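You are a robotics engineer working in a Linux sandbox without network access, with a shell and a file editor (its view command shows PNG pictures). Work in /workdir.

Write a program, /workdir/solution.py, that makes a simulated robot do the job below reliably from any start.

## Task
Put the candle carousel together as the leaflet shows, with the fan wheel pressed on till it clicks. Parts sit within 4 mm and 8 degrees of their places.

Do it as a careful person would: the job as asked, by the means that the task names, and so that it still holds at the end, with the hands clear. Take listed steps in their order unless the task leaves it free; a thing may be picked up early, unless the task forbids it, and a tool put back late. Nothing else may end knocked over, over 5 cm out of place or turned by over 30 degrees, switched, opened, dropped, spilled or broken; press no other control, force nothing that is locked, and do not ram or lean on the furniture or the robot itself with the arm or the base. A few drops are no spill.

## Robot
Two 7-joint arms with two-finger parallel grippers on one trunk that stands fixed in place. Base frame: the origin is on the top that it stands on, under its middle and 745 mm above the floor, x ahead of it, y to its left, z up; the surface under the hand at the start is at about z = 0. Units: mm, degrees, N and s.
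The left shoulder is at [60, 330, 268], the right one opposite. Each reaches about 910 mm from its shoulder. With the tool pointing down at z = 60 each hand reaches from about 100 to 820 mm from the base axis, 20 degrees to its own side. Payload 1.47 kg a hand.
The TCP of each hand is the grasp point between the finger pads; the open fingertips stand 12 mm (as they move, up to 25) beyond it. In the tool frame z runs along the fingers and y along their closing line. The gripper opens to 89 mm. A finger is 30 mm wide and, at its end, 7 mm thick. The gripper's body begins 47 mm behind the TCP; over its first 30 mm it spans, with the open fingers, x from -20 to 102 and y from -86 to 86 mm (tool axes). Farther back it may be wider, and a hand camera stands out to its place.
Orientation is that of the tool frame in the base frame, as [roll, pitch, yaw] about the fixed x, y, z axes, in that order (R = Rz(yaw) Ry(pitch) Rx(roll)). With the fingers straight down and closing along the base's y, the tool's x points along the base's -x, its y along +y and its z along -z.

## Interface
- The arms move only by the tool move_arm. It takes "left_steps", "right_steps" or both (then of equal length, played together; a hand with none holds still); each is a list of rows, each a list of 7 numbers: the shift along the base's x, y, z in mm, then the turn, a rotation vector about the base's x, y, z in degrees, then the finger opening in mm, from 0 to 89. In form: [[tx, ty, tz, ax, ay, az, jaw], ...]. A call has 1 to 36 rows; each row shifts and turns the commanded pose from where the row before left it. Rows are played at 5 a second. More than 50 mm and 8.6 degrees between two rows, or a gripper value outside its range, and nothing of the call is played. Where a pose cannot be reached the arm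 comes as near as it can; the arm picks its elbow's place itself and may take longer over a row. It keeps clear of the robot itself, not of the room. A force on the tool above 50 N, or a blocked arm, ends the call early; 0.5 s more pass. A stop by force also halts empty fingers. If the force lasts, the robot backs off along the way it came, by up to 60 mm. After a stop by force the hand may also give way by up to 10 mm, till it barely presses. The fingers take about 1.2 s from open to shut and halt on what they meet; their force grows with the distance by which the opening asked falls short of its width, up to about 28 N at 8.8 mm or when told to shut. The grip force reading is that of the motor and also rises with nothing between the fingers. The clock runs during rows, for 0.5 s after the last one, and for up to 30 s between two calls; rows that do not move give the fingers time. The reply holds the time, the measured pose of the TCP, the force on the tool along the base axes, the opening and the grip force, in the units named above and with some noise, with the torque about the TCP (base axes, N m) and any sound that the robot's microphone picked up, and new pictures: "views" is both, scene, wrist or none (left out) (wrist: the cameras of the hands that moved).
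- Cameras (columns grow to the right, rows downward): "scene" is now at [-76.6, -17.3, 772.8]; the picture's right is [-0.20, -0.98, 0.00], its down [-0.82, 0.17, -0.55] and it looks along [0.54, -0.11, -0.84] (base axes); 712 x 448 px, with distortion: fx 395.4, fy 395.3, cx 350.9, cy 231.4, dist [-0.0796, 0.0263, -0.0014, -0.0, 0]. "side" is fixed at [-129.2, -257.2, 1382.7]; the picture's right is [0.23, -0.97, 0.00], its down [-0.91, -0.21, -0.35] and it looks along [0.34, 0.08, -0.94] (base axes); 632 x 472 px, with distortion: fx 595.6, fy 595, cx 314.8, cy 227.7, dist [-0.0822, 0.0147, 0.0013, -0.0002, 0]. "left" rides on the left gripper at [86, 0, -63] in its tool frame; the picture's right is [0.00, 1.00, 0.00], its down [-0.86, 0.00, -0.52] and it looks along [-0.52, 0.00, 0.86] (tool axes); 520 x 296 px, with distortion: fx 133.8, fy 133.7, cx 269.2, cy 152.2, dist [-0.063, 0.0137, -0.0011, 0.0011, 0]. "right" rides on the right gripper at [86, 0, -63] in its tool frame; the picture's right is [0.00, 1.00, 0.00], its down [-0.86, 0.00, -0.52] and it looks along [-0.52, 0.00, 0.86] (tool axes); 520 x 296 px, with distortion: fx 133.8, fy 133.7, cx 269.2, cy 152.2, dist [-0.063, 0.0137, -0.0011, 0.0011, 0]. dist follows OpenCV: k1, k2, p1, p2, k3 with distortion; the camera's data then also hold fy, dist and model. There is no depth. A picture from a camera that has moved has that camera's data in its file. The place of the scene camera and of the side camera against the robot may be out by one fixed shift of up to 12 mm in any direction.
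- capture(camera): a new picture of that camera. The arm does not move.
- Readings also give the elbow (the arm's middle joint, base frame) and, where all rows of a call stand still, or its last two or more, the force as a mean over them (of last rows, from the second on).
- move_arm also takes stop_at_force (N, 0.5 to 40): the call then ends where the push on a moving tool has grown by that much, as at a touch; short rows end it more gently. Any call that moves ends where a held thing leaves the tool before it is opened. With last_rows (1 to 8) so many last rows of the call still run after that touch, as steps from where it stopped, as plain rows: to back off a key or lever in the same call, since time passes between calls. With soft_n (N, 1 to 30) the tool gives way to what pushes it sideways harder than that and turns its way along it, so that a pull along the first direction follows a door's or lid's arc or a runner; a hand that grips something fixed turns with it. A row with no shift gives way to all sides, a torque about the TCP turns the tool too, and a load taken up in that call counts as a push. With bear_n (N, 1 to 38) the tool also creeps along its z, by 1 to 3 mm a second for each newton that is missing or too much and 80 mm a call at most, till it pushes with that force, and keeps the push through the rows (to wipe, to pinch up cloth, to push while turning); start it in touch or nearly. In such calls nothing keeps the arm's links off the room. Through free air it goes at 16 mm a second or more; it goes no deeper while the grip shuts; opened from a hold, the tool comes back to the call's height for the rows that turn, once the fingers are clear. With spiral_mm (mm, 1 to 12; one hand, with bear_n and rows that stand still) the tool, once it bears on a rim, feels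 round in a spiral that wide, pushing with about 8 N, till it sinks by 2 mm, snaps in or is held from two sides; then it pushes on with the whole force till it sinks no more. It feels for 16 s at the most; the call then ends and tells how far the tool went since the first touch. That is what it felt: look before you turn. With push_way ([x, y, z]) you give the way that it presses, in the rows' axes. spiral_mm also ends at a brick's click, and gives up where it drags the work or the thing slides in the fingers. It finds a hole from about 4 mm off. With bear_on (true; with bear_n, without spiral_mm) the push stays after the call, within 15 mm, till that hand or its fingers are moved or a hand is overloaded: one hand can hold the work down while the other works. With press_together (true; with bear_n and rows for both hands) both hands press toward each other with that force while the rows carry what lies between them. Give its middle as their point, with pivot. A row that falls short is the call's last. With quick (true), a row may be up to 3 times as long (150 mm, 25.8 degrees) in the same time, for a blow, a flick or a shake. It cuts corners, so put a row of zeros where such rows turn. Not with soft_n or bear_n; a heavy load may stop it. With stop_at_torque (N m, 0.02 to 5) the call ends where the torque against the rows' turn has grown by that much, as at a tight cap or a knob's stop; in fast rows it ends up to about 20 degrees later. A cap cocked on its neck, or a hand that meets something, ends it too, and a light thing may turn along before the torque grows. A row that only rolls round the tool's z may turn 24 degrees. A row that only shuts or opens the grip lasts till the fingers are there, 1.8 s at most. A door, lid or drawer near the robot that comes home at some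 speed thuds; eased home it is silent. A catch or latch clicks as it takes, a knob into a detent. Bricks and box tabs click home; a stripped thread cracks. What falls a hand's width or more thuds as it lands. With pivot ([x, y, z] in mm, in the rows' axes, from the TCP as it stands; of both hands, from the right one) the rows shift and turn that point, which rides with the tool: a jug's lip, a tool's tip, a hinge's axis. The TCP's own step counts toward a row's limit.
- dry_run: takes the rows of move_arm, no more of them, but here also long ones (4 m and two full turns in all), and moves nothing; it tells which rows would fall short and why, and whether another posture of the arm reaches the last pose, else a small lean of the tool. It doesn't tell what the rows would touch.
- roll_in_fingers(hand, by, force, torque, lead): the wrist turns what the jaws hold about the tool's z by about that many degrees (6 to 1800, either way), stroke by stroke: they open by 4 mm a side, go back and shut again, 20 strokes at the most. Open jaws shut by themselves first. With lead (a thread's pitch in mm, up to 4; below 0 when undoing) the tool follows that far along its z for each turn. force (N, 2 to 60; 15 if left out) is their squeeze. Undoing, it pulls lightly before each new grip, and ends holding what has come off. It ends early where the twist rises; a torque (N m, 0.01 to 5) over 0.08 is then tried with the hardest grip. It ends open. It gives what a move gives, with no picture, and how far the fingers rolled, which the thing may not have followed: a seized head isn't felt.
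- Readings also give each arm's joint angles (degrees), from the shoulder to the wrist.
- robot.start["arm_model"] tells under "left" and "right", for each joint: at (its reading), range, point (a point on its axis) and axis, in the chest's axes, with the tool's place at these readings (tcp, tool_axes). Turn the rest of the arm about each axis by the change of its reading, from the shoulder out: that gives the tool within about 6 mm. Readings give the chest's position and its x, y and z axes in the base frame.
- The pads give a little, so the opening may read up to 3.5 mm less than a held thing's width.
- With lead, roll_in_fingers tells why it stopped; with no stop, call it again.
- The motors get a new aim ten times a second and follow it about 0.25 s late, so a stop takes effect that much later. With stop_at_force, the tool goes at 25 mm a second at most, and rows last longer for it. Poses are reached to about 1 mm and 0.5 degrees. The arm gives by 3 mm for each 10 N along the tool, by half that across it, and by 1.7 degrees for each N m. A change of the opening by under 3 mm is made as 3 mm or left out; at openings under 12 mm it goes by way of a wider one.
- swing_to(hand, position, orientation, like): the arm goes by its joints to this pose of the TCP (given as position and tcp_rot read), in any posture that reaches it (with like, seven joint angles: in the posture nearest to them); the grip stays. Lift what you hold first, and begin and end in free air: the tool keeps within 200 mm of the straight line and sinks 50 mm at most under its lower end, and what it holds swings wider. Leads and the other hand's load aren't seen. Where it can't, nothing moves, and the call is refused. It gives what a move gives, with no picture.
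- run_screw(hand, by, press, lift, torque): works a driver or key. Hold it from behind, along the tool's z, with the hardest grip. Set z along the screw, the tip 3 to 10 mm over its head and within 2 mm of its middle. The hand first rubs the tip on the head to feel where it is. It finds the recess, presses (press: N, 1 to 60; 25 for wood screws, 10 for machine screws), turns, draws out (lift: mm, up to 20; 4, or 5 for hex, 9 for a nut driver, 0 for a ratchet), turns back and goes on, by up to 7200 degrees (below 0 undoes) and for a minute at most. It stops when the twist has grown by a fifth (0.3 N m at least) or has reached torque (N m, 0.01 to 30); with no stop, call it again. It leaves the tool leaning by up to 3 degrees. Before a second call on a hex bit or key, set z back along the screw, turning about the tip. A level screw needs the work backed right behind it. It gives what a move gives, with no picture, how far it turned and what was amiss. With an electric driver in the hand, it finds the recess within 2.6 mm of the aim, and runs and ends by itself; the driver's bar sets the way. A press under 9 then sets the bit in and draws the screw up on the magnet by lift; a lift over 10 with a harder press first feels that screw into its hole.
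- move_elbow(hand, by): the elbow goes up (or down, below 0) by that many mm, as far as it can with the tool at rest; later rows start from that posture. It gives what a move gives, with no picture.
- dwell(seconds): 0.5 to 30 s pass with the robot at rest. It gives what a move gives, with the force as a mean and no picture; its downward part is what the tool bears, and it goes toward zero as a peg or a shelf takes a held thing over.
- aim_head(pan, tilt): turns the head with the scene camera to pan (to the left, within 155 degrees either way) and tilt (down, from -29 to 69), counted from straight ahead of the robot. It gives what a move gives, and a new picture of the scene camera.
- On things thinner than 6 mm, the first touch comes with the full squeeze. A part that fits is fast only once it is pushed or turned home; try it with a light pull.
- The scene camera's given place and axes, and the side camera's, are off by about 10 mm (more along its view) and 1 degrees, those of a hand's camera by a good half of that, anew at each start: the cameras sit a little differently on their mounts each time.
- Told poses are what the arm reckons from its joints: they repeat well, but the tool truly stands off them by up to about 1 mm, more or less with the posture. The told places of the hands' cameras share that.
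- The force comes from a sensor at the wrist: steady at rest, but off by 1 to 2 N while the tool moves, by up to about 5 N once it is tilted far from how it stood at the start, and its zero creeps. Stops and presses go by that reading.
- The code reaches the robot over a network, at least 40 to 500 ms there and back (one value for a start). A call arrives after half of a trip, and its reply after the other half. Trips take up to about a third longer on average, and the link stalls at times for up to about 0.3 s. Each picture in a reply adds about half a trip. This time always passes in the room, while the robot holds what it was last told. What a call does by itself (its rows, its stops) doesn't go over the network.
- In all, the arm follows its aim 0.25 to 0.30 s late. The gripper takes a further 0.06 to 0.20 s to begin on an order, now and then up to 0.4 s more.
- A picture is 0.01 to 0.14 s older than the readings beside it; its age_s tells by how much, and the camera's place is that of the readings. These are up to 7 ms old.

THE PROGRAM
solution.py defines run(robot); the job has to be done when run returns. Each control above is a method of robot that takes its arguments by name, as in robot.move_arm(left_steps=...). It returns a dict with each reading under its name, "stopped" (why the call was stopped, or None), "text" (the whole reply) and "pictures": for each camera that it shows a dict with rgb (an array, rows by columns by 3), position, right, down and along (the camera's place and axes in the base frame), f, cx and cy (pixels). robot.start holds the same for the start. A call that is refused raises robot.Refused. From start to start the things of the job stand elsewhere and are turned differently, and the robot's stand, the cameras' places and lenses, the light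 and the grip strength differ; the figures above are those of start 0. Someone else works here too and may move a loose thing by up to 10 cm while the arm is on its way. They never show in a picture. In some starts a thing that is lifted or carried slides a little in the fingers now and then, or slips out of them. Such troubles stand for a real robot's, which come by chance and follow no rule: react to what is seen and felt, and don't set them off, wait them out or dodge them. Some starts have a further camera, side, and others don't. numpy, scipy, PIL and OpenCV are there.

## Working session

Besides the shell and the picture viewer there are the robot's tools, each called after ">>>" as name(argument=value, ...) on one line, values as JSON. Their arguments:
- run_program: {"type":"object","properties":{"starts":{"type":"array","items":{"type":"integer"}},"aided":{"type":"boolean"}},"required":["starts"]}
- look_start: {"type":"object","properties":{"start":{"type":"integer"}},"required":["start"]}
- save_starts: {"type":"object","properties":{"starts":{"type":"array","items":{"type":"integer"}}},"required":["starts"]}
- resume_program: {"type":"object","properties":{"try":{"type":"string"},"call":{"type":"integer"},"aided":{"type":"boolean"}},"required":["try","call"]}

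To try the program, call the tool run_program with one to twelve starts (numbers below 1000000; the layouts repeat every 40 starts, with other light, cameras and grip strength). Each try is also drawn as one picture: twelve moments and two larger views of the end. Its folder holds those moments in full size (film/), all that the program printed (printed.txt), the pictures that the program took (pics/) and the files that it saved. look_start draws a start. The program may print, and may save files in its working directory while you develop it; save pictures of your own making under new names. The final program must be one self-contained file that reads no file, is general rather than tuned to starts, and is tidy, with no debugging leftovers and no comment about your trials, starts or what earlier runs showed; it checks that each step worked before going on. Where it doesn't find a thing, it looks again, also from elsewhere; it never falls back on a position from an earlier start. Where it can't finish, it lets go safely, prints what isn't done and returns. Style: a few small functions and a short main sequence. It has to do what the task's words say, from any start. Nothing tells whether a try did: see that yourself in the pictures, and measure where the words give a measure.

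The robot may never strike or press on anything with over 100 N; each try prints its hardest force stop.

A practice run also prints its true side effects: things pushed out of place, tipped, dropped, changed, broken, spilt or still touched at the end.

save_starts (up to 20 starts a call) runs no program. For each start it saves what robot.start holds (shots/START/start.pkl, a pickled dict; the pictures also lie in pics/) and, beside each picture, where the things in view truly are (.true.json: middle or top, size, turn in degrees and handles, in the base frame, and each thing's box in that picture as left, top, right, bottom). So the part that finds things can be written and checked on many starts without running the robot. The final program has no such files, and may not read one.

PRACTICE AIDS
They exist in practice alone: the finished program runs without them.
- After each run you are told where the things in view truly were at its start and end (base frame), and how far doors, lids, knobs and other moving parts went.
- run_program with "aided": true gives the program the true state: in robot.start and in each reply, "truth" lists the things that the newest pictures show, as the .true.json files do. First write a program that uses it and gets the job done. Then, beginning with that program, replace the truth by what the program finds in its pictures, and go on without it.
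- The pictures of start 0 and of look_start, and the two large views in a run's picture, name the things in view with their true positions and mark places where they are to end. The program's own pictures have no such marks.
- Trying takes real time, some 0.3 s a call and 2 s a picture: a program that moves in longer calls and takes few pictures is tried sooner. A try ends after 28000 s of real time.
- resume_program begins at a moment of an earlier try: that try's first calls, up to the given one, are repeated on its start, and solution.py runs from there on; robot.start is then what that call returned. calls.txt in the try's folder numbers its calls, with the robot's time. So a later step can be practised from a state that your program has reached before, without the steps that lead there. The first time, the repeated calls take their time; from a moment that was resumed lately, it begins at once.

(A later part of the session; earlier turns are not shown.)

```bash
cd /workdir; cat src/p0_geometry.py src/p1_shapes.py
```

```text
"""Put the candle carousel together.

Every part has a shape model. The hand cameras find it and fit that shape to their
pictures; a grasp is chosen that is free both where the part lies and where it goes.
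The part is measured again in the fingers, felt into its hole, and checked by eye.
Units are mm, degrees and N. A pose is a 4 x 4 matrix in the robot's base frame.
"""
import collections
import functools
import itertools

import cv2
import numpy as np
from scipy.linalg import block_diag
from scipy.spatial import cKDTree
from scipy.spatial.distance import cdist
from scipy.spatial.transform import Rotation

UP, FLAT = np.array([0., 0., 1.]), np.array([1., 1., 0.])
CHANCE = np.random.default_rng(0)


class Trouble(Exception):
    """A step did not work; its part has to be looked for and tried again."""


class NoWay(Trouble):
    """No free way leads a hand to its goal."""


def attempt(action, *arguments):
    """Carry out an action. Returns whether it worked."""
    try:
        action(*arguments)
    except Trouble as trouble:
        print('Trouble:', trouble)
        return False
    return True


# ---------------------------------------------------------------- geometry

def pose(position=(0, 0, 0), rotvec=(0, 0, 0)):
    """One pose, or a stack of them, from positions and rotation vectors in degrees."""
    position, rotvec = np.broadcast_arrays(np.array(position, float), np.array(rotvec, float))
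    result = np.zeros(position.shape[:-1] + (4, 4))
    turns = Rotation.from_rotvec(np.radians(rotvec).reshape(-1, 3)).as_matrix()
    result[..., :3, :3] = turns.reshape(position.shape + (3,))
    result[..., :3, 3] = position
    result[..., 3, 3] = 1
    return result


def turn(axis, degrees):
    return pose(rotvec=np.multiply.outer(degrees, np.eye(3)['xyz'.index(axis)]))


def ring(radius, height, angles):
    return turn('z', angles) @ pose((radius, 0, height))


def shifted(poses, offset):
    result = np.array(poses, float)
    result[..., :3, 3] += offset
    return result


def raised(poses, height):
    return shifted(poses, height * UP)


def backed(tools, distance):
    return shifted(tools, -distance * tools[..., :3, 2])


def nudged(poses, step):
    """Shift poses by step[:3] and turn them about their own origin by step[3:]."""
    result = pose(rotvec=step[..., 3:]) @ poses
    result[..., :3, 3] = poses[..., :3, 3] + step[..., :3]
    return result


def step_between(start, end):
    """The step that nudges start into end."""
    turns = end[..., :3, :3] @ np.swapaxes(start[..., :3, :3], -1, -2)
    rotvec = Rotation.from_matrix(turns.reshape(-1, 3, 3)).as_rotvec(degrees=True)
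    return np.concatenate([end[..., :3, 3] - start[..., :3, 3], rotvec.reshape(turns.shape[:-1])], -1)


def apart(first, second):
    return length(first[..., :3, 3] - second[..., :3, 3])


def likeness(poses, other, distance):
    """1 for the same pose, fading over this distance and some 15 degrees."""
    return np.exp(-(apart(poses, other) / distance) ** 2 - 7 * ((poses - other)[..., :3, :3] ** 2).sum((-1, -2)))


def angle(first, second):
    return np.degrees(np.arccos((first * second).sum(-1).clip(-1, 1)))


def bearing(vectors):
    return np.degrees(np.arctan2(vectors[..., 1], vectors[..., 0]))


def placed(poses, points):
    """Points given in the frame of each pose, in the outer frame."""
    return points @ np.swapaxes(poses[..., :3, :3], -1, -2) + poses[..., None, :3, 3]


def local(poses, points):
    """Points given in the outer frame, in the frame of each pose."""
    return (points - poses[..., None, :3, 3]) @ poses[..., :3, :3]


def length(vectors):
    return np.linalg.norm(vectors, axis=-1)


def unit(vectors):
    return vectors / (length(vectors)[..., None] + 1e-9)


def inverse(poses):
    return np.linalg.inv(poses)


def pointing_down(yaw, tilt=0):
    """Tool orientation: camera toward yaw, fingers tilted toward the camera's side."""
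    return turn('z', yaw) @ turn('x', 180) @ turn('y', tilt)


# ---------------------------------------------------------------- shapes
# A shape is a list of convex pieces; a piece is a colour and a stack of rings of points.

def turned(colour, *profile, at=(0, 0, 0)):
    """A round piece from (height, radius) pairs."""
    angles = np.linspace(0, 2 * np.pi, 20 if max(r for _, r in profile) < 24 else 72, endpoint=False)
    return colour, np.array([np.c_[r * np.cos(angles), r * np.sin(angles), h + 0 * angles] for h, r in profile]) + at


def slab(colour, outline, low, high):
    return colour, np.array([np.c_[outline, np.full(len(outline), z)] for z in (low, high)], float)


def block(colour, x, y, z):
    return slab(colour, [(x[0], y[0]), (x[1], y[0]), (x[1], y[1]), (x[0], y[1])], *z)


def hole(radius, x, y, z):
    return turned('dark', (0, radius), at=(x, y, z))


def posed(where, *pieces):
    return [(colour, placed(where, rings)) for colour, rings in pieces]


def round_about(count, *pieces):
    return [piece for k in range(count) for piece in posed(turn('z', 360 * k / count), *pieces)]


def skin(rings, spacing):
    """Points all over the surface of a piece."""
    ends = rings[[0, -1]].mean(1, keepdims=True) + 0 * rings[:1]
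    grid = np.concatenate([ends[:1], rings, ends[1:]])
    grid = np.concatenate([grid, grid[:, :1]], 1)
    for _ in range(2):
        counts = (length(np.diff(grid, axis=0)).max(1) / spacing).astype(int) + 1
        grid = np.concatenate([np.linspace(a, b, n + 1) for a, b, n in zip(grid, grid[1:], counts)]).swapaxes(0, 1)
    points = grid.reshape(-1, 3)
    return points[np.unique(np.round(points / spacing), axis=0, return_index=True)[1]]


class Shape:
    def __init__(self, pieces, spacing=3.):
        self.spacing = spacing
        self.corners = np.concatenate([rings.reshape(-1, 3) for _, rings in pieces])
        self.ends = np.cumsum([0] + [rings.size // 3 for _, rings in pieces])
        self.heights = np.array([rings[..., 2].mean() for _, rings in pieces])
        self.colours = np.array([list(COLOURS).index(colour) for colour, _ in pieces])
        skins = [skin(rings, spacing) for _, rings in pieces]
        self.skin = np.concatenate(skins)
        self.skin_colours = np.repeat(self.colours, [len(points) for points in skins])
        self.middle = (self.corners.min(0) + self.corners.max(0)) / 2
        self.radius = length(self.corners - self.middle).max()

    def probes(self, count, spread):
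        """Points on the shape and points just off it, and the colour that each of them has or lacks."""
        on = CHANCE.choice(len(self.skin), count)
        around = self.skin[CHANCE.choice(len(self.skin), 99 * count)] + CHANCE.normal(0, spread, (99 * count, 3))
        gap, nearest = cKDTree(self.skin).query(around)
        off = np.flatnonzero((gap > 4) & (gap < 11))[:count]
        return np.array([self.skin[on], around[off]]), self.skin_colours[np.array([on, nearest[off]])]


# Middle and spread of each colour: greenness, blueness and brightness against the table's.
COLOURS = {
    'dark': ((-.05, -.2, -1.7), (.15, .5, .4)),
    'table': ((0, -.1, -.1), (.02, .15, .35)),
    'white': ((-.09, -.1, .1), (.025, .14, .4)),
    'wood': ((-.085, -.6, .1), (.025, .2, .4)),
    'tray': ((-.22, -.72, -.3), (.035, .22, .4)),
    'red': ((-.72, -1.35, -.1), (.2, .45, .4)),
    'green': ((.38, -.15, -.9), (.13, .22, .4)),
    'gold': ((.12, -1.45, -.1), (.1, .4, .45)),
}
TABLE, WHITE, WOOD, GOLD = 1, 2, 3, 7
NEARBY = len(COLOURS)  # Added to a colour's number: that colour within a pixel.
FURNITURE = 'base', 'rack', 'tray', 'leaflet'

BASE_TOP, DISC_TOP = 18., 28.5
POST_RING, CANDLE_RING, FIGURE_RING, VANE_RING = 64., 83., 30.5, 20.


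def leaflet_pieces():
    tiles = [block('white', (0, 1), (y, y + 70), (z, z + 78)) for y in range(-210, 210, 70) for z in range(0, 312, 78)]
    return posed(pose((0, 0, 5.6), (0, 30.4, 0)), *tiles)


def vane_pieces():
    blade = slab('wood', [(48, -8), (95.5, -18.5), (102, -13.5), (102, 13.5), (95.5, 18.5), (48, 8)], -1, 1)
    return [block('wood', (-3.6, 3.6), (-2.3, 2.3), (0, 10)), block('wood', (-6, 50), (-5, 5), (10, 22)),
            *posed(pose((0, 0, 16), (30, 0, 0)), blade)]


def wheel_pieces():
    rim = slab('red', [(56, -4.9), (56, 4.9), (63.8, 5.6), (63.8, -5.6)], -4.6, 0)
    socket = block('dark', (VANE_RING - 4.15, VANE_RING + 4.15), (-3.15, 3.15), (0, 0))
    spoke = posed(turn('z', 30), block('red', (29, 57), (-2, 2), (-4.7, -.9)))
    return [turned('red', (-25, 12), (-14.5, 12)), turned('red', (-14.5, 30), (0, 30)), hole(4, 0, 0, 0),
            *round_about(36, rim), *round_about(6, socket, *spoke)]


SHAPES = {
    'leaflet': Shape(leaflet_pieces(), 8.),
    'stand': Shape([block('white', (5, 200), (-212, 212), (0, 6))], 8.),
    'rack': Shape([block('tray', (-144, 125), (-14, 257), (0, 8.5)), block('tray', (-144, 125), (-14, 12), (8.5, 26.5)),
                   block('tray', (-144, 125), (37.5, 45), (8.5, 26.5)),
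                   turned('tray', (8.5, 22), (26, 22), at=(-70, 184, 0))], 5.),
    'tray': Shape([block('tray', (-124.5, 124.5), (-110.5, 110.5), (0, 22))], 5.),
    'robot': Shape([turned('dark', (0, 70), (130, 70)), turned('dark', (130, 35), (700, 35)),
                    *(turned('white', (0, 65), (200, 65), at=(60, y, 0)) for y in (-330, 330))], 8.),
    'base': Shape([turned('wood', (3, 100), (BASE_TOP, 100)), hole(5, 0, 0, BASE_TOP),
                   *round_about(3, hole(5, POST_RING, 0, BASE_TOP), turned('gold', (.9, 13.3), at=(-CANDLE_RING, 0, BASE_TOP)),
                                hole(7.2, -CANDLE_RING, 0, BASE_TOP + 1))], 5.),
    'turntable': Shape([turned('wood', (0, 3), (1.5, 4.5), (15.5, 4.5)), turned('red', (15.5, 48), (DISC_TOP, 48)),
                        turned('wood', (DISC_TOP, 7), (82, 7), (85, 4)), turned('wood', (85, 4), (159, 4)),
                        *round_about(3, hole(4.1, FIGURE_RING, 0, DISC_TOP))]),
    'fir': Shape([turned('wood', (0, 2.5), (1.5, 4), (8, 4)), turned('tray', (8, 6.5), (14.5, 6.5)),
                  turned('green', (14.5, 13), (31, 8)), turned('green', (31, 10.8), (44, 6)),
                  turned('green', (44, 8), (62, .8))], 2.),
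    'snowman': Shape([turned('wood', (0, 2.5), (1.5, 4), (8, 4)),
                      turned('white', (8, 8.5), (12, 11), (19, 12.5), (25, 11), (30, 7)), turned('red', (30, 7.7), (33, 7.7)),
                      turned('white', (33, 7), (38, 9), (43, 7.5), (46, 4)), turned('dark', (46, 8.8), (47.5, 8.8)),
                      turned('dark', (47.5, 5.8), (56, 5.8))], 2.),
    'bell': Shape([turned('wood', (0, 2.5), (1.5, 4), (8, 4)), turned('gold', (8, 13), (11, 13), (16, 10)),
                   turned('gold', (16, 10), (26, 9), (34, 7.8), (38, 6), (41, 3.3)), turned('wood', (41, 3.3), (49, 3.3))], 2.),
    'post': Shape([turned('wood', (0, 3), (1.5, 4.5), (13.5, 4.5)), turned('wood', (13.5, 9), (25, 9), (28, 6.5)),
                   turned('wood', (28, 6.5), (37, 8.2), (88, 8.2), (96, 6.5)), turned('wood', (96, 6.5), (99, 9), (113.5, 9)),
                   turned('wood', (113.5, 4.5), (125.5, 4.5), (127, 3))]),
    'crown': Shape([turned('green', (-10, 17.5), (0, 17.5)), hole(5.1, 0, 0, 0),
                    *round_about(3, block('green', (0, 76), (-12, 12), (-10, 0)), hole(5.6, POST_RING, 0, 0))]),
    'candle': Shape([turned('red', (0, 5.5), (1.5, 7), (68, 7), (74, 2))]),
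    'wheel': Shape(wheel_pieces()),
    'vane': Shape(vane_pieces(), 2.),
    'finial': Shape([turned('gold', (0, 2.3), (1.5, 3.7), (9, 3.7)), turned('gold', (9, 7.8), (13, 7.8), (15, 4.7)),
                     turned('gold', (15, 4.7), (24, 4.7)),
                     turned('gold', (24, 4), (27, 7), (32, 8.5), (37, 7), (40, 3)), turned('gold', (40, 1.8), (49, 1.8))], 2.),
}

KIT = {'turntable': 1, 'wheel': 1, 'crown': 1, 'candle': 3, 'post': 3, 'vane': 6, 'fir': 1, 'snowman': 1, 'bell': 1, 'finial': 1}

TWINS = 'bell', 'finial'  # These look alike from afar.

# Turns and shifts about a shape's middle that a search may take for the right pose.
LOOKALIKES = {
    'base': turn('z', [0, 30, 60, 90]), 'turntable': turn('z', [0, 30, 60, 90]),
    'crown': turn('x', [0]), 'tray': turn('x', [0]), 'rack': turn('x', [0]),
    'leaflet': pose([(x, y, 0) for x in (-30, 0, 30) for y in (-30, 0, 30)]),
    'wheel': np.concatenate([turn('z', [0, 20, 40]), turn('z', [0, 20, 40]) @ turn('x', 180)]),
    'vane': (pose((0, 0, 3)) @ np.r_[turn('x', range(0, 360, 45)), turn('x', range(0, 360, 90)) @ turn('z', 180)]
             @ pose((0, 0, -3))),
}

EYE = np.array([86., 0, -63])  # The hand camera's place in the tool frame.


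def tip_reach(jaw):
    """How far the fingertips stand beyond the TCP at this opening."""
    return np.sqrt(61.7 ** 2 - ((jaw - 14) / 2) ** 2) - 37


def hand_boxes(jaw):
    """The gripper as boxes in the tool frame: the spans along x, y and z of each."""
    tip, gap = tip_reach(jaw), jaw / 2
    finger = [((-15.5, 15.5), (gap, gap + 6.5), (tip - 9, tip)), ((-15.5, 15.5), (gap, gap + 12), (tip - 39, tip - 9)),
              ((-14, 14), (gap, gap + 30), (tip - 50, tip - 39)), ((-14, 14), (0, gap + 48), (tip - 85, tip - 50))]
    body = [((-30, 30), (-55, 55), (-80, -47)), ((-38, 38), (-55, 55), (-150, -80)), ((-58, -30), (-25, 25), (-117, -70)),
            ((30, 110), (-18, 18), (-110, -58)), ((-45, 45), (-45, 45), (-290, -150))]
    return np.array(finger + [(x, (-y[1], -y[0]), z) for x, y, z in finger] + body)


def hand_corners(jaw):
    """The corners of those boxes, eight by eight."""
    return hand_boxes(jaw)[:, [0, 1, 2], np.array(list(itertools.product((0, 1), repeat=3)))].reshape(-1, 3)


@functools.lru_cache(8)
def hand_shape(jaw):
    return Shape([block('dark', *box) for box in hand_boxes(jaw)], 5.)


class Thing:
    def __init__(self, kind, where, sure=1., shape=None):
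        self.kind, self.pose, self.sure, self.shape = kind, where, sure, shape or SHAPES[kind]

    def middle(self):
        return placed(self.pose, self.shape.middle[None])[0]

    def points(self):
        return placed(self.pose, self.shape.skin)
```

```bash
cd /workdir; cat src/p5_grips.py
```

```text
# ---------------------------------------------------------------- steps and grips

# The leaflet's steps: the part, the part that its seats are reckoned from, those seats, and how deep it goes in.
Step = collections.namedtuple('Step', 'kind parent seats depth')
STEPS = [
    Step('turntable', 'base', ring(0, 4.5, [60]), 13.5),
    Step('fir', 'turntable', ring(FIGURE_RING, DISC_TOP - 8, [240]), 8),
    Step('snowman', 'turntable', ring(FIGURE_RING, DISC_TOP - 8, [0]), 8),
    Step('bell', 'turntable', ring(FIGURE_RING, DISC_TOP - 8, [120]), 8),
    Step('post', 'base', ring(POST_RING, 4.5, [0, 120, 240]), 13.5),
    Step('crown', 'base', ring(0, 128, [0]), 45.5),
    Step('candle', 'base', ring(CANDLE_RING, 4, [60, 180, 300]), 15),
    Step('wheel', 'crown', ring(0, 50, [30]), 10.5),
    Step('vane', 'wheel', ring(VANE_RING, -10, range(0, 360, 60)), 10),
    Step('finial', 'wheel', ring(0, -9, [0]), 9),
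]
SPINNING = 'turntable', 'fir', 'snowman', 'bell', 'wheel', 'vane', 'finial'
FOLDS = {'turntable': 3, 'crown': 3, 'wheel': 6, 'vane': 1}


def symmetries(kind):
    return turn('z', np.arange(0, 360, 360 / FOLDS.get(kind, 24)))


def pinch(point, width, depth, cost=0, rolls=(0,), yaws=(0,), play=200):
    """A place to pinch a part: the width there, how far the tips go past it, and the tilt that costs 1."""
    return [(pose(point, (roll, 0, 0)) @ turn('z', yaw), width, depth, cost, play) for roll in rolls for yaw in yaws]


PINCHES = {
    'turntable': pinch((0, 0, 125), 8, 17, yaws=(0, 30, 60, 90), play=20) + pinch((0, 0, 55), 14, 12, 2, yaws=(0, 60)),
    'fir': pinch((0, 0, 31), 21.6, 9) + pinch((0, 0, 44), 16, 9, 1) + pinch((0, 0, 14.5), 26, 9, 1),
    'snowman': pinch((0, 0, 38), 18, 9) + pinch((0, 0, 19), 25, 9, 1),
    'bell': pinch((0, 0, 27), 19, 9) + pinch((0, 0, 10), 26, 9, 1) + pinch((0, 0, 46), 6.6, 6, 2),
    'post': pinch((0, 0, 106), 18, 11) + pinch((0, 0, 70), 16.4, 9, .5) + pinch((0, 0, 35), 17, 9, 1),
    'crown': (pinch((40, 0, -5), 24, 3, yaws=[180], play=15) + pinch((40, 0, -5), 24, 3, .5, play=15)),
    'candle': pinch((0, 0, 56), 14, 9) + pinch((0, 0, 20), 14, 9, 1),
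    'wheel': pinch((0, 0, -7), 60, 7, yaws=[30], play=10) + pinch((0, 0, -20), 24, 4, 1, rolls=[180], play=20),
    'vane': (pinch((22, 0, 16), 10, 3.5, yaws=[180], play=15) + pinch((22, 0, 16), 10, 3.5, 1.5, play=15)
             + pinch((85, 0, 16), 2, -3, 4, (-60, 120), (0, 180), 20) + pinch((47, 0, 16), 13.5, 5, 2, (-90, 90), (0, 180), 15)
             + pinch((-5, 0, 16), 10, 6, 2, [180], (0, 180), 20) + pinch((26, 0, 16), 12, 5, 3, (-90, 90), (0, 180), 15)
             + pinch((26, 0, 16), 15, 6, 4, (-135, -45, 45, 135), (0, 180), 10)),
    'finial': pinch((0, 0, 32), 17, 8) + pinch((0, 0, 11), 15.6, 8, 1),
}

# A grip: the tool's pose in the part's frame, and how far back the fingers are clear of the part.
Grip = collections.namedtuple('Grip', 'cost tool width standoff')
Choice = collections.namedtuple('Choice', 'cost grip frame joints')
TAKING, LEAVING = 14, 9  # How much wider than a part the fingers open.
PUSHING = 50  # The opening at which one finger pushes a part.
HOVER, LIFT = 18, 45  # How far over its seat a part is measured, and how far it is lifted at first.


@functools.lru_cache(None)
def grips(kind):
    """All the ways to hold a part in which only the pads touch it."""
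    shape, found = SHAPES[kind], []
    room = Room(shape.skin[::2])
    for (frame, width, depth, cost, play), tilt in itertools.product(PINCHES[kind], range(-120, 121, 10)):
        for side, short in itertools.product((0, -5, 5, -10, 10), (0, 1.3, 2.6, 4)) if abs(tilt) <= 2 * play else ():
            tool = frame @ pointing_down(0, tilt) @ pose((side, 0, depth - short - tip_reach(width)))
            if room.hand_gap(tool[None], width + TAKING)[0] > 2 and room.hand_gap(tool[None], width + 3)[0] > 0:
                standoff = 55 - local(tool, shape.corners)[:, 2].min()
                found.append(Grip(cost + (tilt / play) ** 2 + (side / 10) ** 2 + (short / 3.5) ** 2, tool, width, standoff))
    return found


class Station:
    """The poses, of which any will do, in which an arm is to take or leave a part."""

    def __init__(self, arm, room, frames, spare, rise, dislike=lambda tools: 0):
        self.arm, self.room, self.frames, self.spare, self.rise, self.dislike = arm, room, frames, spare, rise, dislike

    def rough(self, grip):
        """The least that each pose can cost: by the tool's tilt, and endless where the hand meets the table."""
        tools = self.frames @ grip.tool
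        corners = np.r_[hand_corners(grip.width), hand_corners(grip.width + self.spare)]
        clear = (tools[:, 2, :3] @ corners.T).min(1) + tools[:, 2, 3] > .5
        shyness = 3 * sum(likeness(tools, setback, 120) for setback in self.arm.setbacks)
        return np.where(clear, (angle(tools[:, :3, 2], -UP) / 45) ** 2 + self.dislike(tools) + shyness, np.inf)

    def rate(self, grip):
        """The cost of each pose, with the way in and the way out, and the posture for it."""
        costs, tools = self.rough(grip), self.frames @ grip.tool
        costs[np.argsort(costs)[36:]] = np.inf
        ways = [tools, backed(tools, grip.standoff), raised(tools, self.rise), backed(tools, 18), raised(tools, self.rise / 2)]
        gaps, joints = np.where(np.isfinite(costs), Room.FAR, 0.), np.zeros((len(tools), 7))
        for way, jaw in [(tools, grip.width)] + [(way, grip.width + self.spare) for way in ways]:
            if (free := gaps > 1).any():
                gaps[free] = np.minimum(gaps[free], self.room.hand_gap(way[free], jaw))
        if (free := gaps > 1).any():
            joints[free] = self.arm.reach(tools[free])[0]
            postures, strain = self.arm.follow(np.concatenate([way[free] for way in ways[:3]]), np.tile(joints[free], (3, 1)), 10)
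            costs[free] += strain.reshape(3, -1).max(0) / 20
            gaps[free] = np.minimum(gaps[free], self.room.link_gap(self.arm, postures).reshape(3, -1).min(0) - 5)
        return np.where(gaps > 1, costs + ((8 - gaps).clip(0) / 4) ** 2 + (Room.FAR - gaps) / 100, np.inf), joints

    def best(self, grip):
        costs, joints = self.rate(grip)
        return Choice(costs.min(), grip, self.frames[costs.argmin()], joints[costs.argmin()])


def cheapest(kind, *stations, enough=4, limit=25):
    """Grips that suit all the stations, the cheapest first, each as its choice at the first station."""
    bounds = np.array([grip.cost + sum(np.min(station.rough(grip)) for station in stations) for grip in grips(kind)])
    tools, found = np.array([grip.tool for grip in grips(kind)]), []
    for _ in range(200):
        index = bounds.argmin()
        content = len(found) >= enough and min(each.cost for each in found) < bounds[index] + len(found) / enough
        if content or bounds[index] > limit:
            break
        grip = grips(kind)[index]
        choice = stations[0].best(grip)
        cost = grip.cost + choice.cost
        for station in stations[1:]:
            cost += station.best(grip).cost if np.isfinite(cost) else 0
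        found += [choice._replace(cost=cost)] * bool(np.isfinite(cost))
        bounds += min(1.5, (cost - bounds[index]).clip(0) / 3) * likeness(tools, grip.tool, 12)
        bounds[index] = np.inf
    return sorted(found, key=lambda choice: choice.cost)


class Relay:
    """The ways in which an arm can take a part from the other hand and then seat it."""

    def __init__(self, cell, arm, step):
        self.turns = symmetries(step.kind)
        self.choices = cheapest(step.kind, seat_station(cell, arm, step), enough=20)

    def rough(self, given):
        tips = [placed(grip.tool, np.array([[0, 0, 15]]))[0] for grip in [given] + [each.grip for each in self.choices[:1]]]
        return max(0, 35 - length(tips[0] - tips[-1])) / 10

    def best(self, given):
        """The best grip beside the given one, with those turns of the part that keep the hands apart."""
        hands = np.concatenate([hand_shape(round(given.width + spare)).skin for spare in (0, LEAVING)])
        room, best = Room(placed(given.tool, hands[hands[:, 2] > -130])), Choice(np.inf, None, None, None)
        for choice in self.choices:
            if choice.cost < best.cost:
                tools, gaps = self.turns @ choice.grip.tool, np.full(len(self.turns), 9.)
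                for back, spare in ((0, 0), (0, TAKING), (25, TAKING)):
                    if (free := gaps > 2.5).any():
                        gaps[free] = np.minimum(gaps[free], room.hand_gap(backed(tools[free], back), choice.grip.width + spare))
                cost = choice.cost + ((9 - gaps.max()) / 3) ** 2
                if gaps.max() > 2.5 and cost < best.cost:
                    best = choice._replace(cost=cost, frame=self.turns[gaps > max(2.5, gaps.max() - 1)])
        return best


def free_seats(cell, step):
    seats = [seat for parent in cell.built if parent.kind == step.parent for seat in parent.pose @ step.seats]
    return [seat for seat in seats if not any(thing.kind == step.kind and apart(thing.pose, seat) < 12 for thing in cell.built)]


def seats_under(cell, part):
    """The free seats that a part is seen to sit in: one or none."""
    step, middle = next(step for step in STEPS if step.kind == part.kind), pose(part.shape.middle)

    def holds(seat):
        errors = step_between(seat @ symmetries(step.kind) @ middle, part.pose @ middle)
        return ((length(errors[:, :3]) < 3.5) & (length(errors[:, 3:5]) < 6) & (abs(errors[:, 5]) < 8)).any()

    return [seat for seat in free_seats(cell, step) if part.sure > .15 and holds(seat)]


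def seat_station(cell, arm, step, but=None):
    """Where to leave a part. It is best held near its peg, with the camera outside the carousel and low down."""
    axis = cell.part('base').pose[:2, 3]
    frames = np.concatenate([seat @ symmetries(step.kind) for seat in free_seats(cell, step)])

    def dislike(tools):
        outside = length(tools[:, :2, 3] + EYE[0] * tools[:, :2, 0] - axis) - length(tools[:, :2, 3] - axis)
        lever = length(tools[:, :2, 3] + 15 * tools[:, :2, 2] - frames[:, :2, 3])
        return 1.5 * (tools[:, 2, 0] + .3).clip(0) + (EYE[0] - outside) / 400 + (lever - 50).clip(0)

    return Station(arm, cell.room(arm, but), frames, LEAVING, step.depth + HOVER, dislike)


def pick_station(cell, arm, part):
    """Where to take a part. A vane may be taken a little askew: the fingers roll it as they shut."""
    frames, askew = part.pose @ symmetries(part.kind), 0
    if part.kind == 'vane':
        rolls = np.array([0, -12, 12, -24, 24])
        frames, askew = part.pose @ pose((0, 0, 16)) @ turn('x', rolls) @ pose((0, 0, -16)), (rolls / 15) ** 2
    elif part.kind == 'crown':
        frames = np.r_[frames, frames @ pose((0, 0, -10), (180, 0, 0))]
    elif part.kind not in FOLDS:
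        frames = frames @ turn('z', bearing(part.pose[2]))
    return Station(arm, cell.room(arm, part), frames, TAKING, LIFT, lambda tools: askew)


def plan_pick(cell, part, step):
    """The grip and the arm for a part: one that also seats it, else one for passing it on, else any."""
    sources = [pick_station(cell, arm, part) for arm in cell.arms if arm.sign * (part.middle()[1] - cell.middle()) > -260]
    sequels = [(0, lambda arm: [seat_station(cell, arm, step, part)]),
               (3, lambda arm: [Relay(cell, arm.other, step)]),
               (12, lambda arm: [])]
    plans = []
    for extra, sequel in sequels:
        for source in sources:
            limit = min([25] + [cost for cost, _, _ in plans]) - extra
            if limit > 4 * bool(extra):
                choices = cheapest(part.kind, source, *sequel(source.arm), limit=limit)
                plans += [(choice.cost + extra, choice, source.arm) for choice in choices]
    if not plans:
        raise Trouble(f'there is no room to grip the {part.kind}')
    return min(plans, key=lambda plan: plan[0])[1:]
```

```bash
cd /workdir; cat src/p4_cell.py; cat a33.py; cat rv.py
```

```text
# ---------------------------------------------------------------- the cell, and moving about in it

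class Cell:
    """The two arms and what is known of the things around them."""

    def __init__(self, robot):
        self.robot = robot
        self.arms = left, right = Arm(robot, 'left'), Arm(robot, 'right')
        left.other, right.other = right, left
        self.fixed, self.built, self.loose = [Thing('robot', np.eye(4))], [], []
        self.table = None
        self.set_walls(670, 490, -660)

    def set_walls(self, far, left, right):
        self.low, self.high = np.array([-900., right, -6]), np.array([far, left, 2000.])
        self.arms[0].wall, self.arms[1].wall = left, right

    def things(self, but=None):
        held = [arm.held for arm in self.arms if arm.held]
        return [thing for thing in self.fixed + self.built + self.loose if thing is not but and thing not in held]

    def middle(self):
        return (self.low[1] + self.high[1]) / 2

    def over_table(self, height):
        """Two corners of the box in which parts may lie."""
        return (20, self.low[1], 0), (*self.high[:2], height)

    def part(self, kind):
        return next(thing for thing in self.built + self.fixed if thing.kind == kind)

    def holder(self):
        return next((arm for arm in self.arms if arm.held), None)

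    def nearer_arm(self, point):
        return self.arms[int(point[1] < self.middle())]

    def parking(self, arm):
        tool = pose((270, self.middle() + arm.sign * min(430, self.high[1] - self.middle() - 140), 400)) @ pointing_down(0)
        return tool, arm.reach(tool[None])[0][0]

    def room(self, arm, but=None, parked=True):
        """The room for an arm, with the other arm parked or else as it stands."""
        posture = self.parking(arm.other)[1] if parked else arm.other.joints
        points = np.concatenate([arm.other.body(posture)] + [thing.points() for thing in self.things(but)])
        return Room(points, self.low, self.high, posture)

    def views(self, pictures, but=None):
        """The pictures, with all else that is known to be in them."""
        things = self.things(but) + [arm.held for arm in self.arms if arm.held not in (None, but)]
        return [View(picture, things + [picture.arm.other.hand()], self.table) for picture in pictures]


class Room:
    """Points to keep clear of, within walls, and the other arm's posture. Gaps count up to FAR."""
    FAR = 35
    BERTH = 175  # The robot lets no hand come nearer than this to the middle of the other upper arm.

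    def __init__(self, points, low=-np.inf, high=np.inf, posture=None):
        self.columns, self.low, self.high, self.posture = np.ascontiguousarray(points.T, np.float32), low, high, posture
        self.tree = cKDTree(points, balanced_tree=False)

    def wall_gap(self, points):
        return np.minimum(points - self.low, self.high - points).min((-1, -2))

    def gap(self, points, radius=0):
        nearest = self.tree.query(points, distance_upper_bound=self.FAR + radius)[0].min(-1)
        return np.minimum(np.minimum(nearest, self.wall_gap(points)) - radius, self.FAR)

    def hand_gap(self, tools, jaw):
        boxes, corners = hand_boxes(jaw), placed(tools, hand_corners(jaw))
        gaps = np.minimum(self.wall_gap(corners), self.FAR)
        points = within(self.columns, corners, self.FAR)
        middles, halves = np.float32([boxes.mean(2).T, np.ptp(boxes, axis=2).T / 2])[..., None]
        for k in np.flatnonzero(gaps > 0):
            tool = np.float32(tools[k, :3])
            near = within(tool[:, :3].T @ (points - tool[:, 3:]), np.swapaxes(boxes, 1, 2), gaps[k])
            beyond = np.maximum(abs(near[:, None] - middles) - halves, 0) ** 2
            gaps[k] = np.sqrt(sum(beyond).min(initial=gaps[k] ** 2))
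        return gaps

    def link_gap(self, arm, joints):
        pairs = zip(arm.marks(joints), arm.other.marks(self.posture[None])[::-1])
        berths = [length(own[:, :, None] - others).min((1, 2)) - self.BERTH for own, others in pairs]
        return np.min([self.gap(arm.spine(joints), LINK_RADIUS), *berths], 0)

    def arm_gap(self, arm, tools, joints):
        return np.minimum(self.hand_gap(tools, arm.width), self.link_gap(arm, joints))

    def load_gap(self, arm, tools):
        """The gap of the hand together with what it holds."""
        gaps = self.hand_gap(tools, arm.width)
        if arm.held:
            gaps = np.minimum(gaps, self.gap(placed(tools @ inverse(arm.grip.tool), arm.held.shape.skin[::5])))
        return gaps


def within(columns, corners, margin):
    """Of some points, given as columns, those inside the box around the corners."""
    corners = np.float32(corners).reshape(-1, 3, 1)
    return columns.compress(((columns > corners.min(0) - margin) & (columns < corners.max(0) + margin)).all(0), 1)


def lowest(arm, tool):
    """The height of the lowest point of the hand and its load."""
    points = hand_corners(arm.width)
    if arm.held:
        points = np.r_[points, local(arm.grip.tool, arm.held.shape.corners)]
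    return placed(tool, points)[:, 2].min()


class Router:
    """Finds an arm's way to a goal: a straight move into the open, one or more swings, and a straight move in."""

    def __init__(self, cell, arm, goal, joints):
        self.arm, self.room, self.ends = arm, cell.room(arm, parked=False), ((arm.tool, arm.joints), (goal, joints))
        self.link_margin = min(*self.room.link_gap(arm, np.array([arm.joints, joints])) - 8, 10)
        self.inside = np.array([320, cell.middle() + 150 * arm.sign, 0])

    def way_out(self, end, posture, level, pull):
        """A pose in the open, at least this high, that a free straight line joins with the given one; and its posture."""
        arm, room = self.arm, self.room
        margin = min(room.load_gap(arm, end[None])[0] - 2, 8)
        for aside in np.r_[np.outer((0, -70, -150), end[:3, 2]), ring(80, 0, range(0, 360, 60))[:, :3, 3]]:
            top = shifted(end, aside + pull * (self.inside - end[:3, 3] * FLAT))
            top = raised(top, max(0, level - lowest(arm, top)))
            leg = np.linspace(end, top, int(apart(end, top) / 12) + 2)
            if room.load_gap(arm, top[None])[0] > 25 and all(room.load_gap(arm, tool[None])[0] > margin for tool in leg):
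                joints, strain = arm.follow(top[None], posture[None], 12)
                if np.isfinite(strain[0]) and room.link_gap(arm, np.linspace(posture, joints[0], 4)).min() > self.link_margin:
                    return top, joints[0]
        return None

    def can_swing(self, first, last):
        distance = apart(*self.arm.chain(np.array([first, last]))[0])
        swing = np.linspace(first, last, int(max(distance / 25, abs(last - first).max() / 10)) + 2)
        return (self.room.link_gap(self.arm, swing).min() > self.link_margin
                and self.room.load_gap(self.arm, self.arm.chain(swing)[0]).min() > 25)

    def roundabout(self, exits, entries):
        """The way with the fewest swings through some random postures in the open."""
        places = self.inside + CHANCE.uniform((-190, -300, 220), (220, 300, 560), (70, 3))
        joints, strain = self.arm.reach(pose(places) @ pointing_down(*CHANCE.uniform((-110, -20), (110, 20), (70, 2)).T))
        stops, ways = joints[strain < 20], [(top, [posture]) for top, posture in exits]
        for top, postures in ways:
            for _, last in entries:
                if self.can_swing(postures[-1], last):
                    return top, postures[1:] + [last]
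            reached = np.array([self.can_swing(postures[-1], stop) for stop in stops], bool)
            ways += [(top, postures + [stop]) for stop in stops[reached]]
            stops = stops[~reached]
        return None

    def way(self, detour):
        """The pose that ends the first straight move and the postures to swing to, as low and direct as can be."""
        exits, entries = [], []
        for level, pull in itertools.product(range(100, 400, 55), (0, .3, .6)[detour:]):
            out, back = (self.way_out(end, posture, level, pull) for end, posture in self.ends)
            if out and back and self.can_swing(out[1], back[1]):
                return out[0], [back[1]]
            exits += [out] * bool(out)
            entries += [back] * bool(back)
        return entries and self.roundabout(exits[::-2], entries[::-4])


def travel(cell, arm, goal, joints):
    """Bring a hand to a pose without touching anything. Where the robot balks, a wider way is tried."""
    arm.goal, joints = goal, arm.follow(goal[None], joints[None], 12)[0][0]
    for detour in range(3):
        way = Router(cell, arm, goal, joints).way(detour)
        if way and not (arm.cross(way[0]) and all(map(arm.swing, way[1]))):
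            continue
        if way and arm.cross(goal):
            return
        break
    raise NoWay(f'no free way for the {arm.side} hand')


def park(cell, arm):
    """Take an arm out of the way. If the other arm hems it in, that one goes first."""
    tool, joints = cell.parking(arm)
    if apart(arm.tool, tool) > 20:
        try:
            travel(cell, arm, tool, joints)
        except NoWay:
            travel(cell, arm.other, *cell.parking(arm.other))
            travel(cell, arm, tool, joints)


def unfold(cell, arm):
    """From the start to the parking place, by rows: the wrist unwinds and the elbow comes up."""
    arm.glide(shifted(arm.tool, (-40, 0, 360 - arm.tool[2, 3])))
    unwound = arm.chain(arm.joints[None] * [1, 1, 1, 1, 1, 1, .2])[0][0]
    arm.glide(shifted(unwound, cell.parking(arm)[0][:3, 3] - unwound[:3, 3]))
    arm.read(cell.robot.move_elbow(hand=arm.side, by=150))


def go(cell, arm, goal, joints=None):
    """Travel to a pose, with the other arm out of the way."""
    park(cell, arm.other)
    travel(cell, arm, goal, arm.reach(goal[None])[0][0] if joints is None else joints)
# idealised grip-or-shove loop for a part that rests anywhere
from rv import *
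import sys
kind,count,radius=sys.argv[1],int(sys.argv[2]),float(sys.argv[3]); rng=np.random.default_rng(int(sys.argv[4])); res=[]
REST={'vane':[((-76,-4.6),2.8),((170,0),23),((-76,-4.6),2.8),((0,0),0),((-97,-4),6)],'finial':[((0,0),0),((85,0),7),((85,0),7)]}
for name in('036_start201','036_start203','036_start204','036_start209'):
    r=Run(name); st=[s for s in r.states if s[1]=='mount'][-1]; c=r.cell(st[4]); c.loose=[]
    for a in c.arms: a.held=None
    w=c.part('wheel'); c.built=[t for t in c.built if t.kind not in('vane','finial')]; bare=list(c.built)
    vanes=[Thing('vane',s) for s in w.pose@STEPS[8].seats]; step=STEPS[8+(kind=='finial')]
    F=np.concatenate([t.points() for t in c.things() if t.kind in('base','rack','tray','leaflet','stand','robot')]); F=F[F[:,2]<40]; tree=cKDTree(F[:,:2]); full=cKDTree(F)
    n=0
    while n<count:
        (roll,pitch),z=REST[kind][rng.integers(len(REST[kind]))]
        T=pose((*(w.pose[:2,3]+rng.uniform(-radius,radius,2)),z))@turn('z',rng.uniform(0,360))@turn('y',pitch)@turn('x',roll); part=Thing(kind,T)
        c.built=bare+(vanes if kind=='finial' else [v for k,v in enumerate(vanes) if k!=n%6]); c.loose=[part]
        P=part.points()
        if length((part.middle()-w.pose[:3,3])[:2])>radius or P[:,0].min()<100 or (P>c.high).any() or (P<c.low).any(): continue
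        d,i=tree.query(P[:,:2])
        if d.max()<3.6:
            top=max(F[j,2] for js in tree.query_ball_point(P[::9,:2],4) for j in js); tops=[F[js,2].max() for js in tree.query_ball_point(P[::9,:2],4)]
            if top-min(tops)>1 or length((part.middle()-w.pose[:3,3])[:2])<110: continue
            part.pose=raised(T,top)
        elif d.min()<3.6: continue
        n+=1; t=time.time(); log=[]; start=(part.middle()-w.pose[:3,3]).round(); ok=False
        for it in range(6):
            try: log.append('grip %.0f'%plan_pick(c,part,step)[0].cost); ok=True; break
            except Trouble: pass
            arm=c.nearer_arm(part.middle())
            for s in ways_into_the_open(c,part):
                if min(pushes(arm,c.room(arm,part),part,s)[2],default=99)<2: part.pose=shifted(part.pose,s); log.append('shove %s'%s[:2].round()); break
            else: log.append('-')
            if log.count('-')>2: break
        res.append((len(log)==1,ok))
        if len(log)>1: print(name[4:],start,ypr(T)[3:].round(),log,'%.0fs'%(time.time()-t),flush=True)
res=np.array(res); print(len(res),'at once',res[:,0].sum(),'in the end',res[:,1].sum())
# offline view of a development run
from fake import *
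_src=open('/workdir/src/x_dev.py').read(); exec(_src[_src.index('def snap'):_src.index('class Proxy')])
class Run:
    def __init__(s,name):
        s.name=name; s.n=int(name.split('start')[1]); s.pics={}; s.states=[]; s.calls=[]; f=open(f'/workdir/runs/{name}/data.pkl','rb')
        try:
            while 1:
                r=pickle.load(f)
                if r[0]=='pic': s.pics[r[1]]=r
                elif r[0]=='call': s.calls.append(r)
                else: s.states.append(r)
        except (EOFError,pickle.UnpicklingError): pass
        s.robot=Fake(s.n%40)
    def cell(s,st): c=Cell(s.robot); restore(c,st); return c
    def state(s,call,name=None): return s.cell([r for r in s.states if r[2]==call and name in(None,r[1])][0][4])
    def pic(s,k,cell=None):
        _,_,call,side,d,png,st,truth=s.pics[k]; c=s.cell(st); a=c.arms[side=='right']
        p=Picture(dict(d,rgb=cv2.imdecode(png,1)),a); p.truth=truth; p.n=k
        if cell: p.arm=cell.arms[side=='right']
        return c,p
def draw(c,p,things,size=400,pad=12,box=None,lines=True,gain=None,views=None):
    px=np.concatenate([p.project(placed(t.pose,t.shape.corners))[0] for t in things]) if box is None else np.array(box)
    lo=np.maximum(px.min(0)-pad,0).astype(int); hi=np.minimum(px.max(0)+pad,p.size).astype(int)
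    if (hi-lo).min()<5: return np.zeros((10,10,3),np.uint8)
    sc=size/(hi-lo).max(); im=p.rgb[lo[1]:hi[1],lo[0]:hi[0],::-1].astype(float); gain=gain or 235/np.percentile(im,99.5)
    im=cv2.resize((255*(im*gain/255).clip(0,1)**.8).astype(np.uint8),None,fx=sc,fy=sc,interpolation=cv2.INTER_CUBIC)
    for t in things if lines else ():
        own=[x for x in c.things()+[a.held for a in c.arms if a.held] if x.kind==t.kind and apart(x.pose,t.pose)<15]
        o=c.views([p],t if t in own or not own else own[0])[0].outline(t.shape,t.pose)
        if o is None: continue
        for uv in o[1]: cv2.circle(im,tuple(((uv-lo+.5)*sc-.5).round().astype(int).tolist()),0 if sc<4.5 else 1,(255,255,0),-1)
    im=im[::-1,::-1].copy(); cv2.putText(im,str(p.n),(3,14),0,.5,(255,255,255)); return im
def tile(ims,cols,out='/workdir/v/m.png'):
    h=max(i.shape[0] for i in ims);w=max(i.shape[1] for i in ims)
    rows=-(-len(ims)//cols);M=np.zeros((rows*h,cols*w,3),np.uint8)
    for k,i in enumerate(ims): M[k//cols*h:k//cols*h+i.shape[0],k%cols*w:k%cols*w+i.shape[1]]=i
    cv2.imwrite(out,M)
def plan_view(c,extra=(),scale=.55,arms=True):
    im=np.full((int(900*scale),int(1500*scale),3),255,np.uint8)
    def px(P): return np.c_[(750-P[:,1])*scale,(800-P[:,0])*scale].astype(int)
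    def dots(P,col):
        q=px(P); ok=(q>=0).all(1)&(q[:,0]<im.shape[1])&(q[:,1]<im.shape[0]); im[q[ok,1],q[ok,0]]=col
    cv2.rectangle(im,tuple(px(c.high[None])[0].tolist()),tuple(px(c.low[None])[0].tolist()),(0,0,0))
    for t in c.fixed: dots(t.points(),(170,170,170))
    for t in c.built: dots(t.points(),(0,150,0))
    for t in c.loose: dots(t.points(),(0,0,255))
    for a in c.arms if arms else (): dots(a.body(a.joints),(255,100,0))
    for P in extra: dots(P,(255,0,255))
    return im
```

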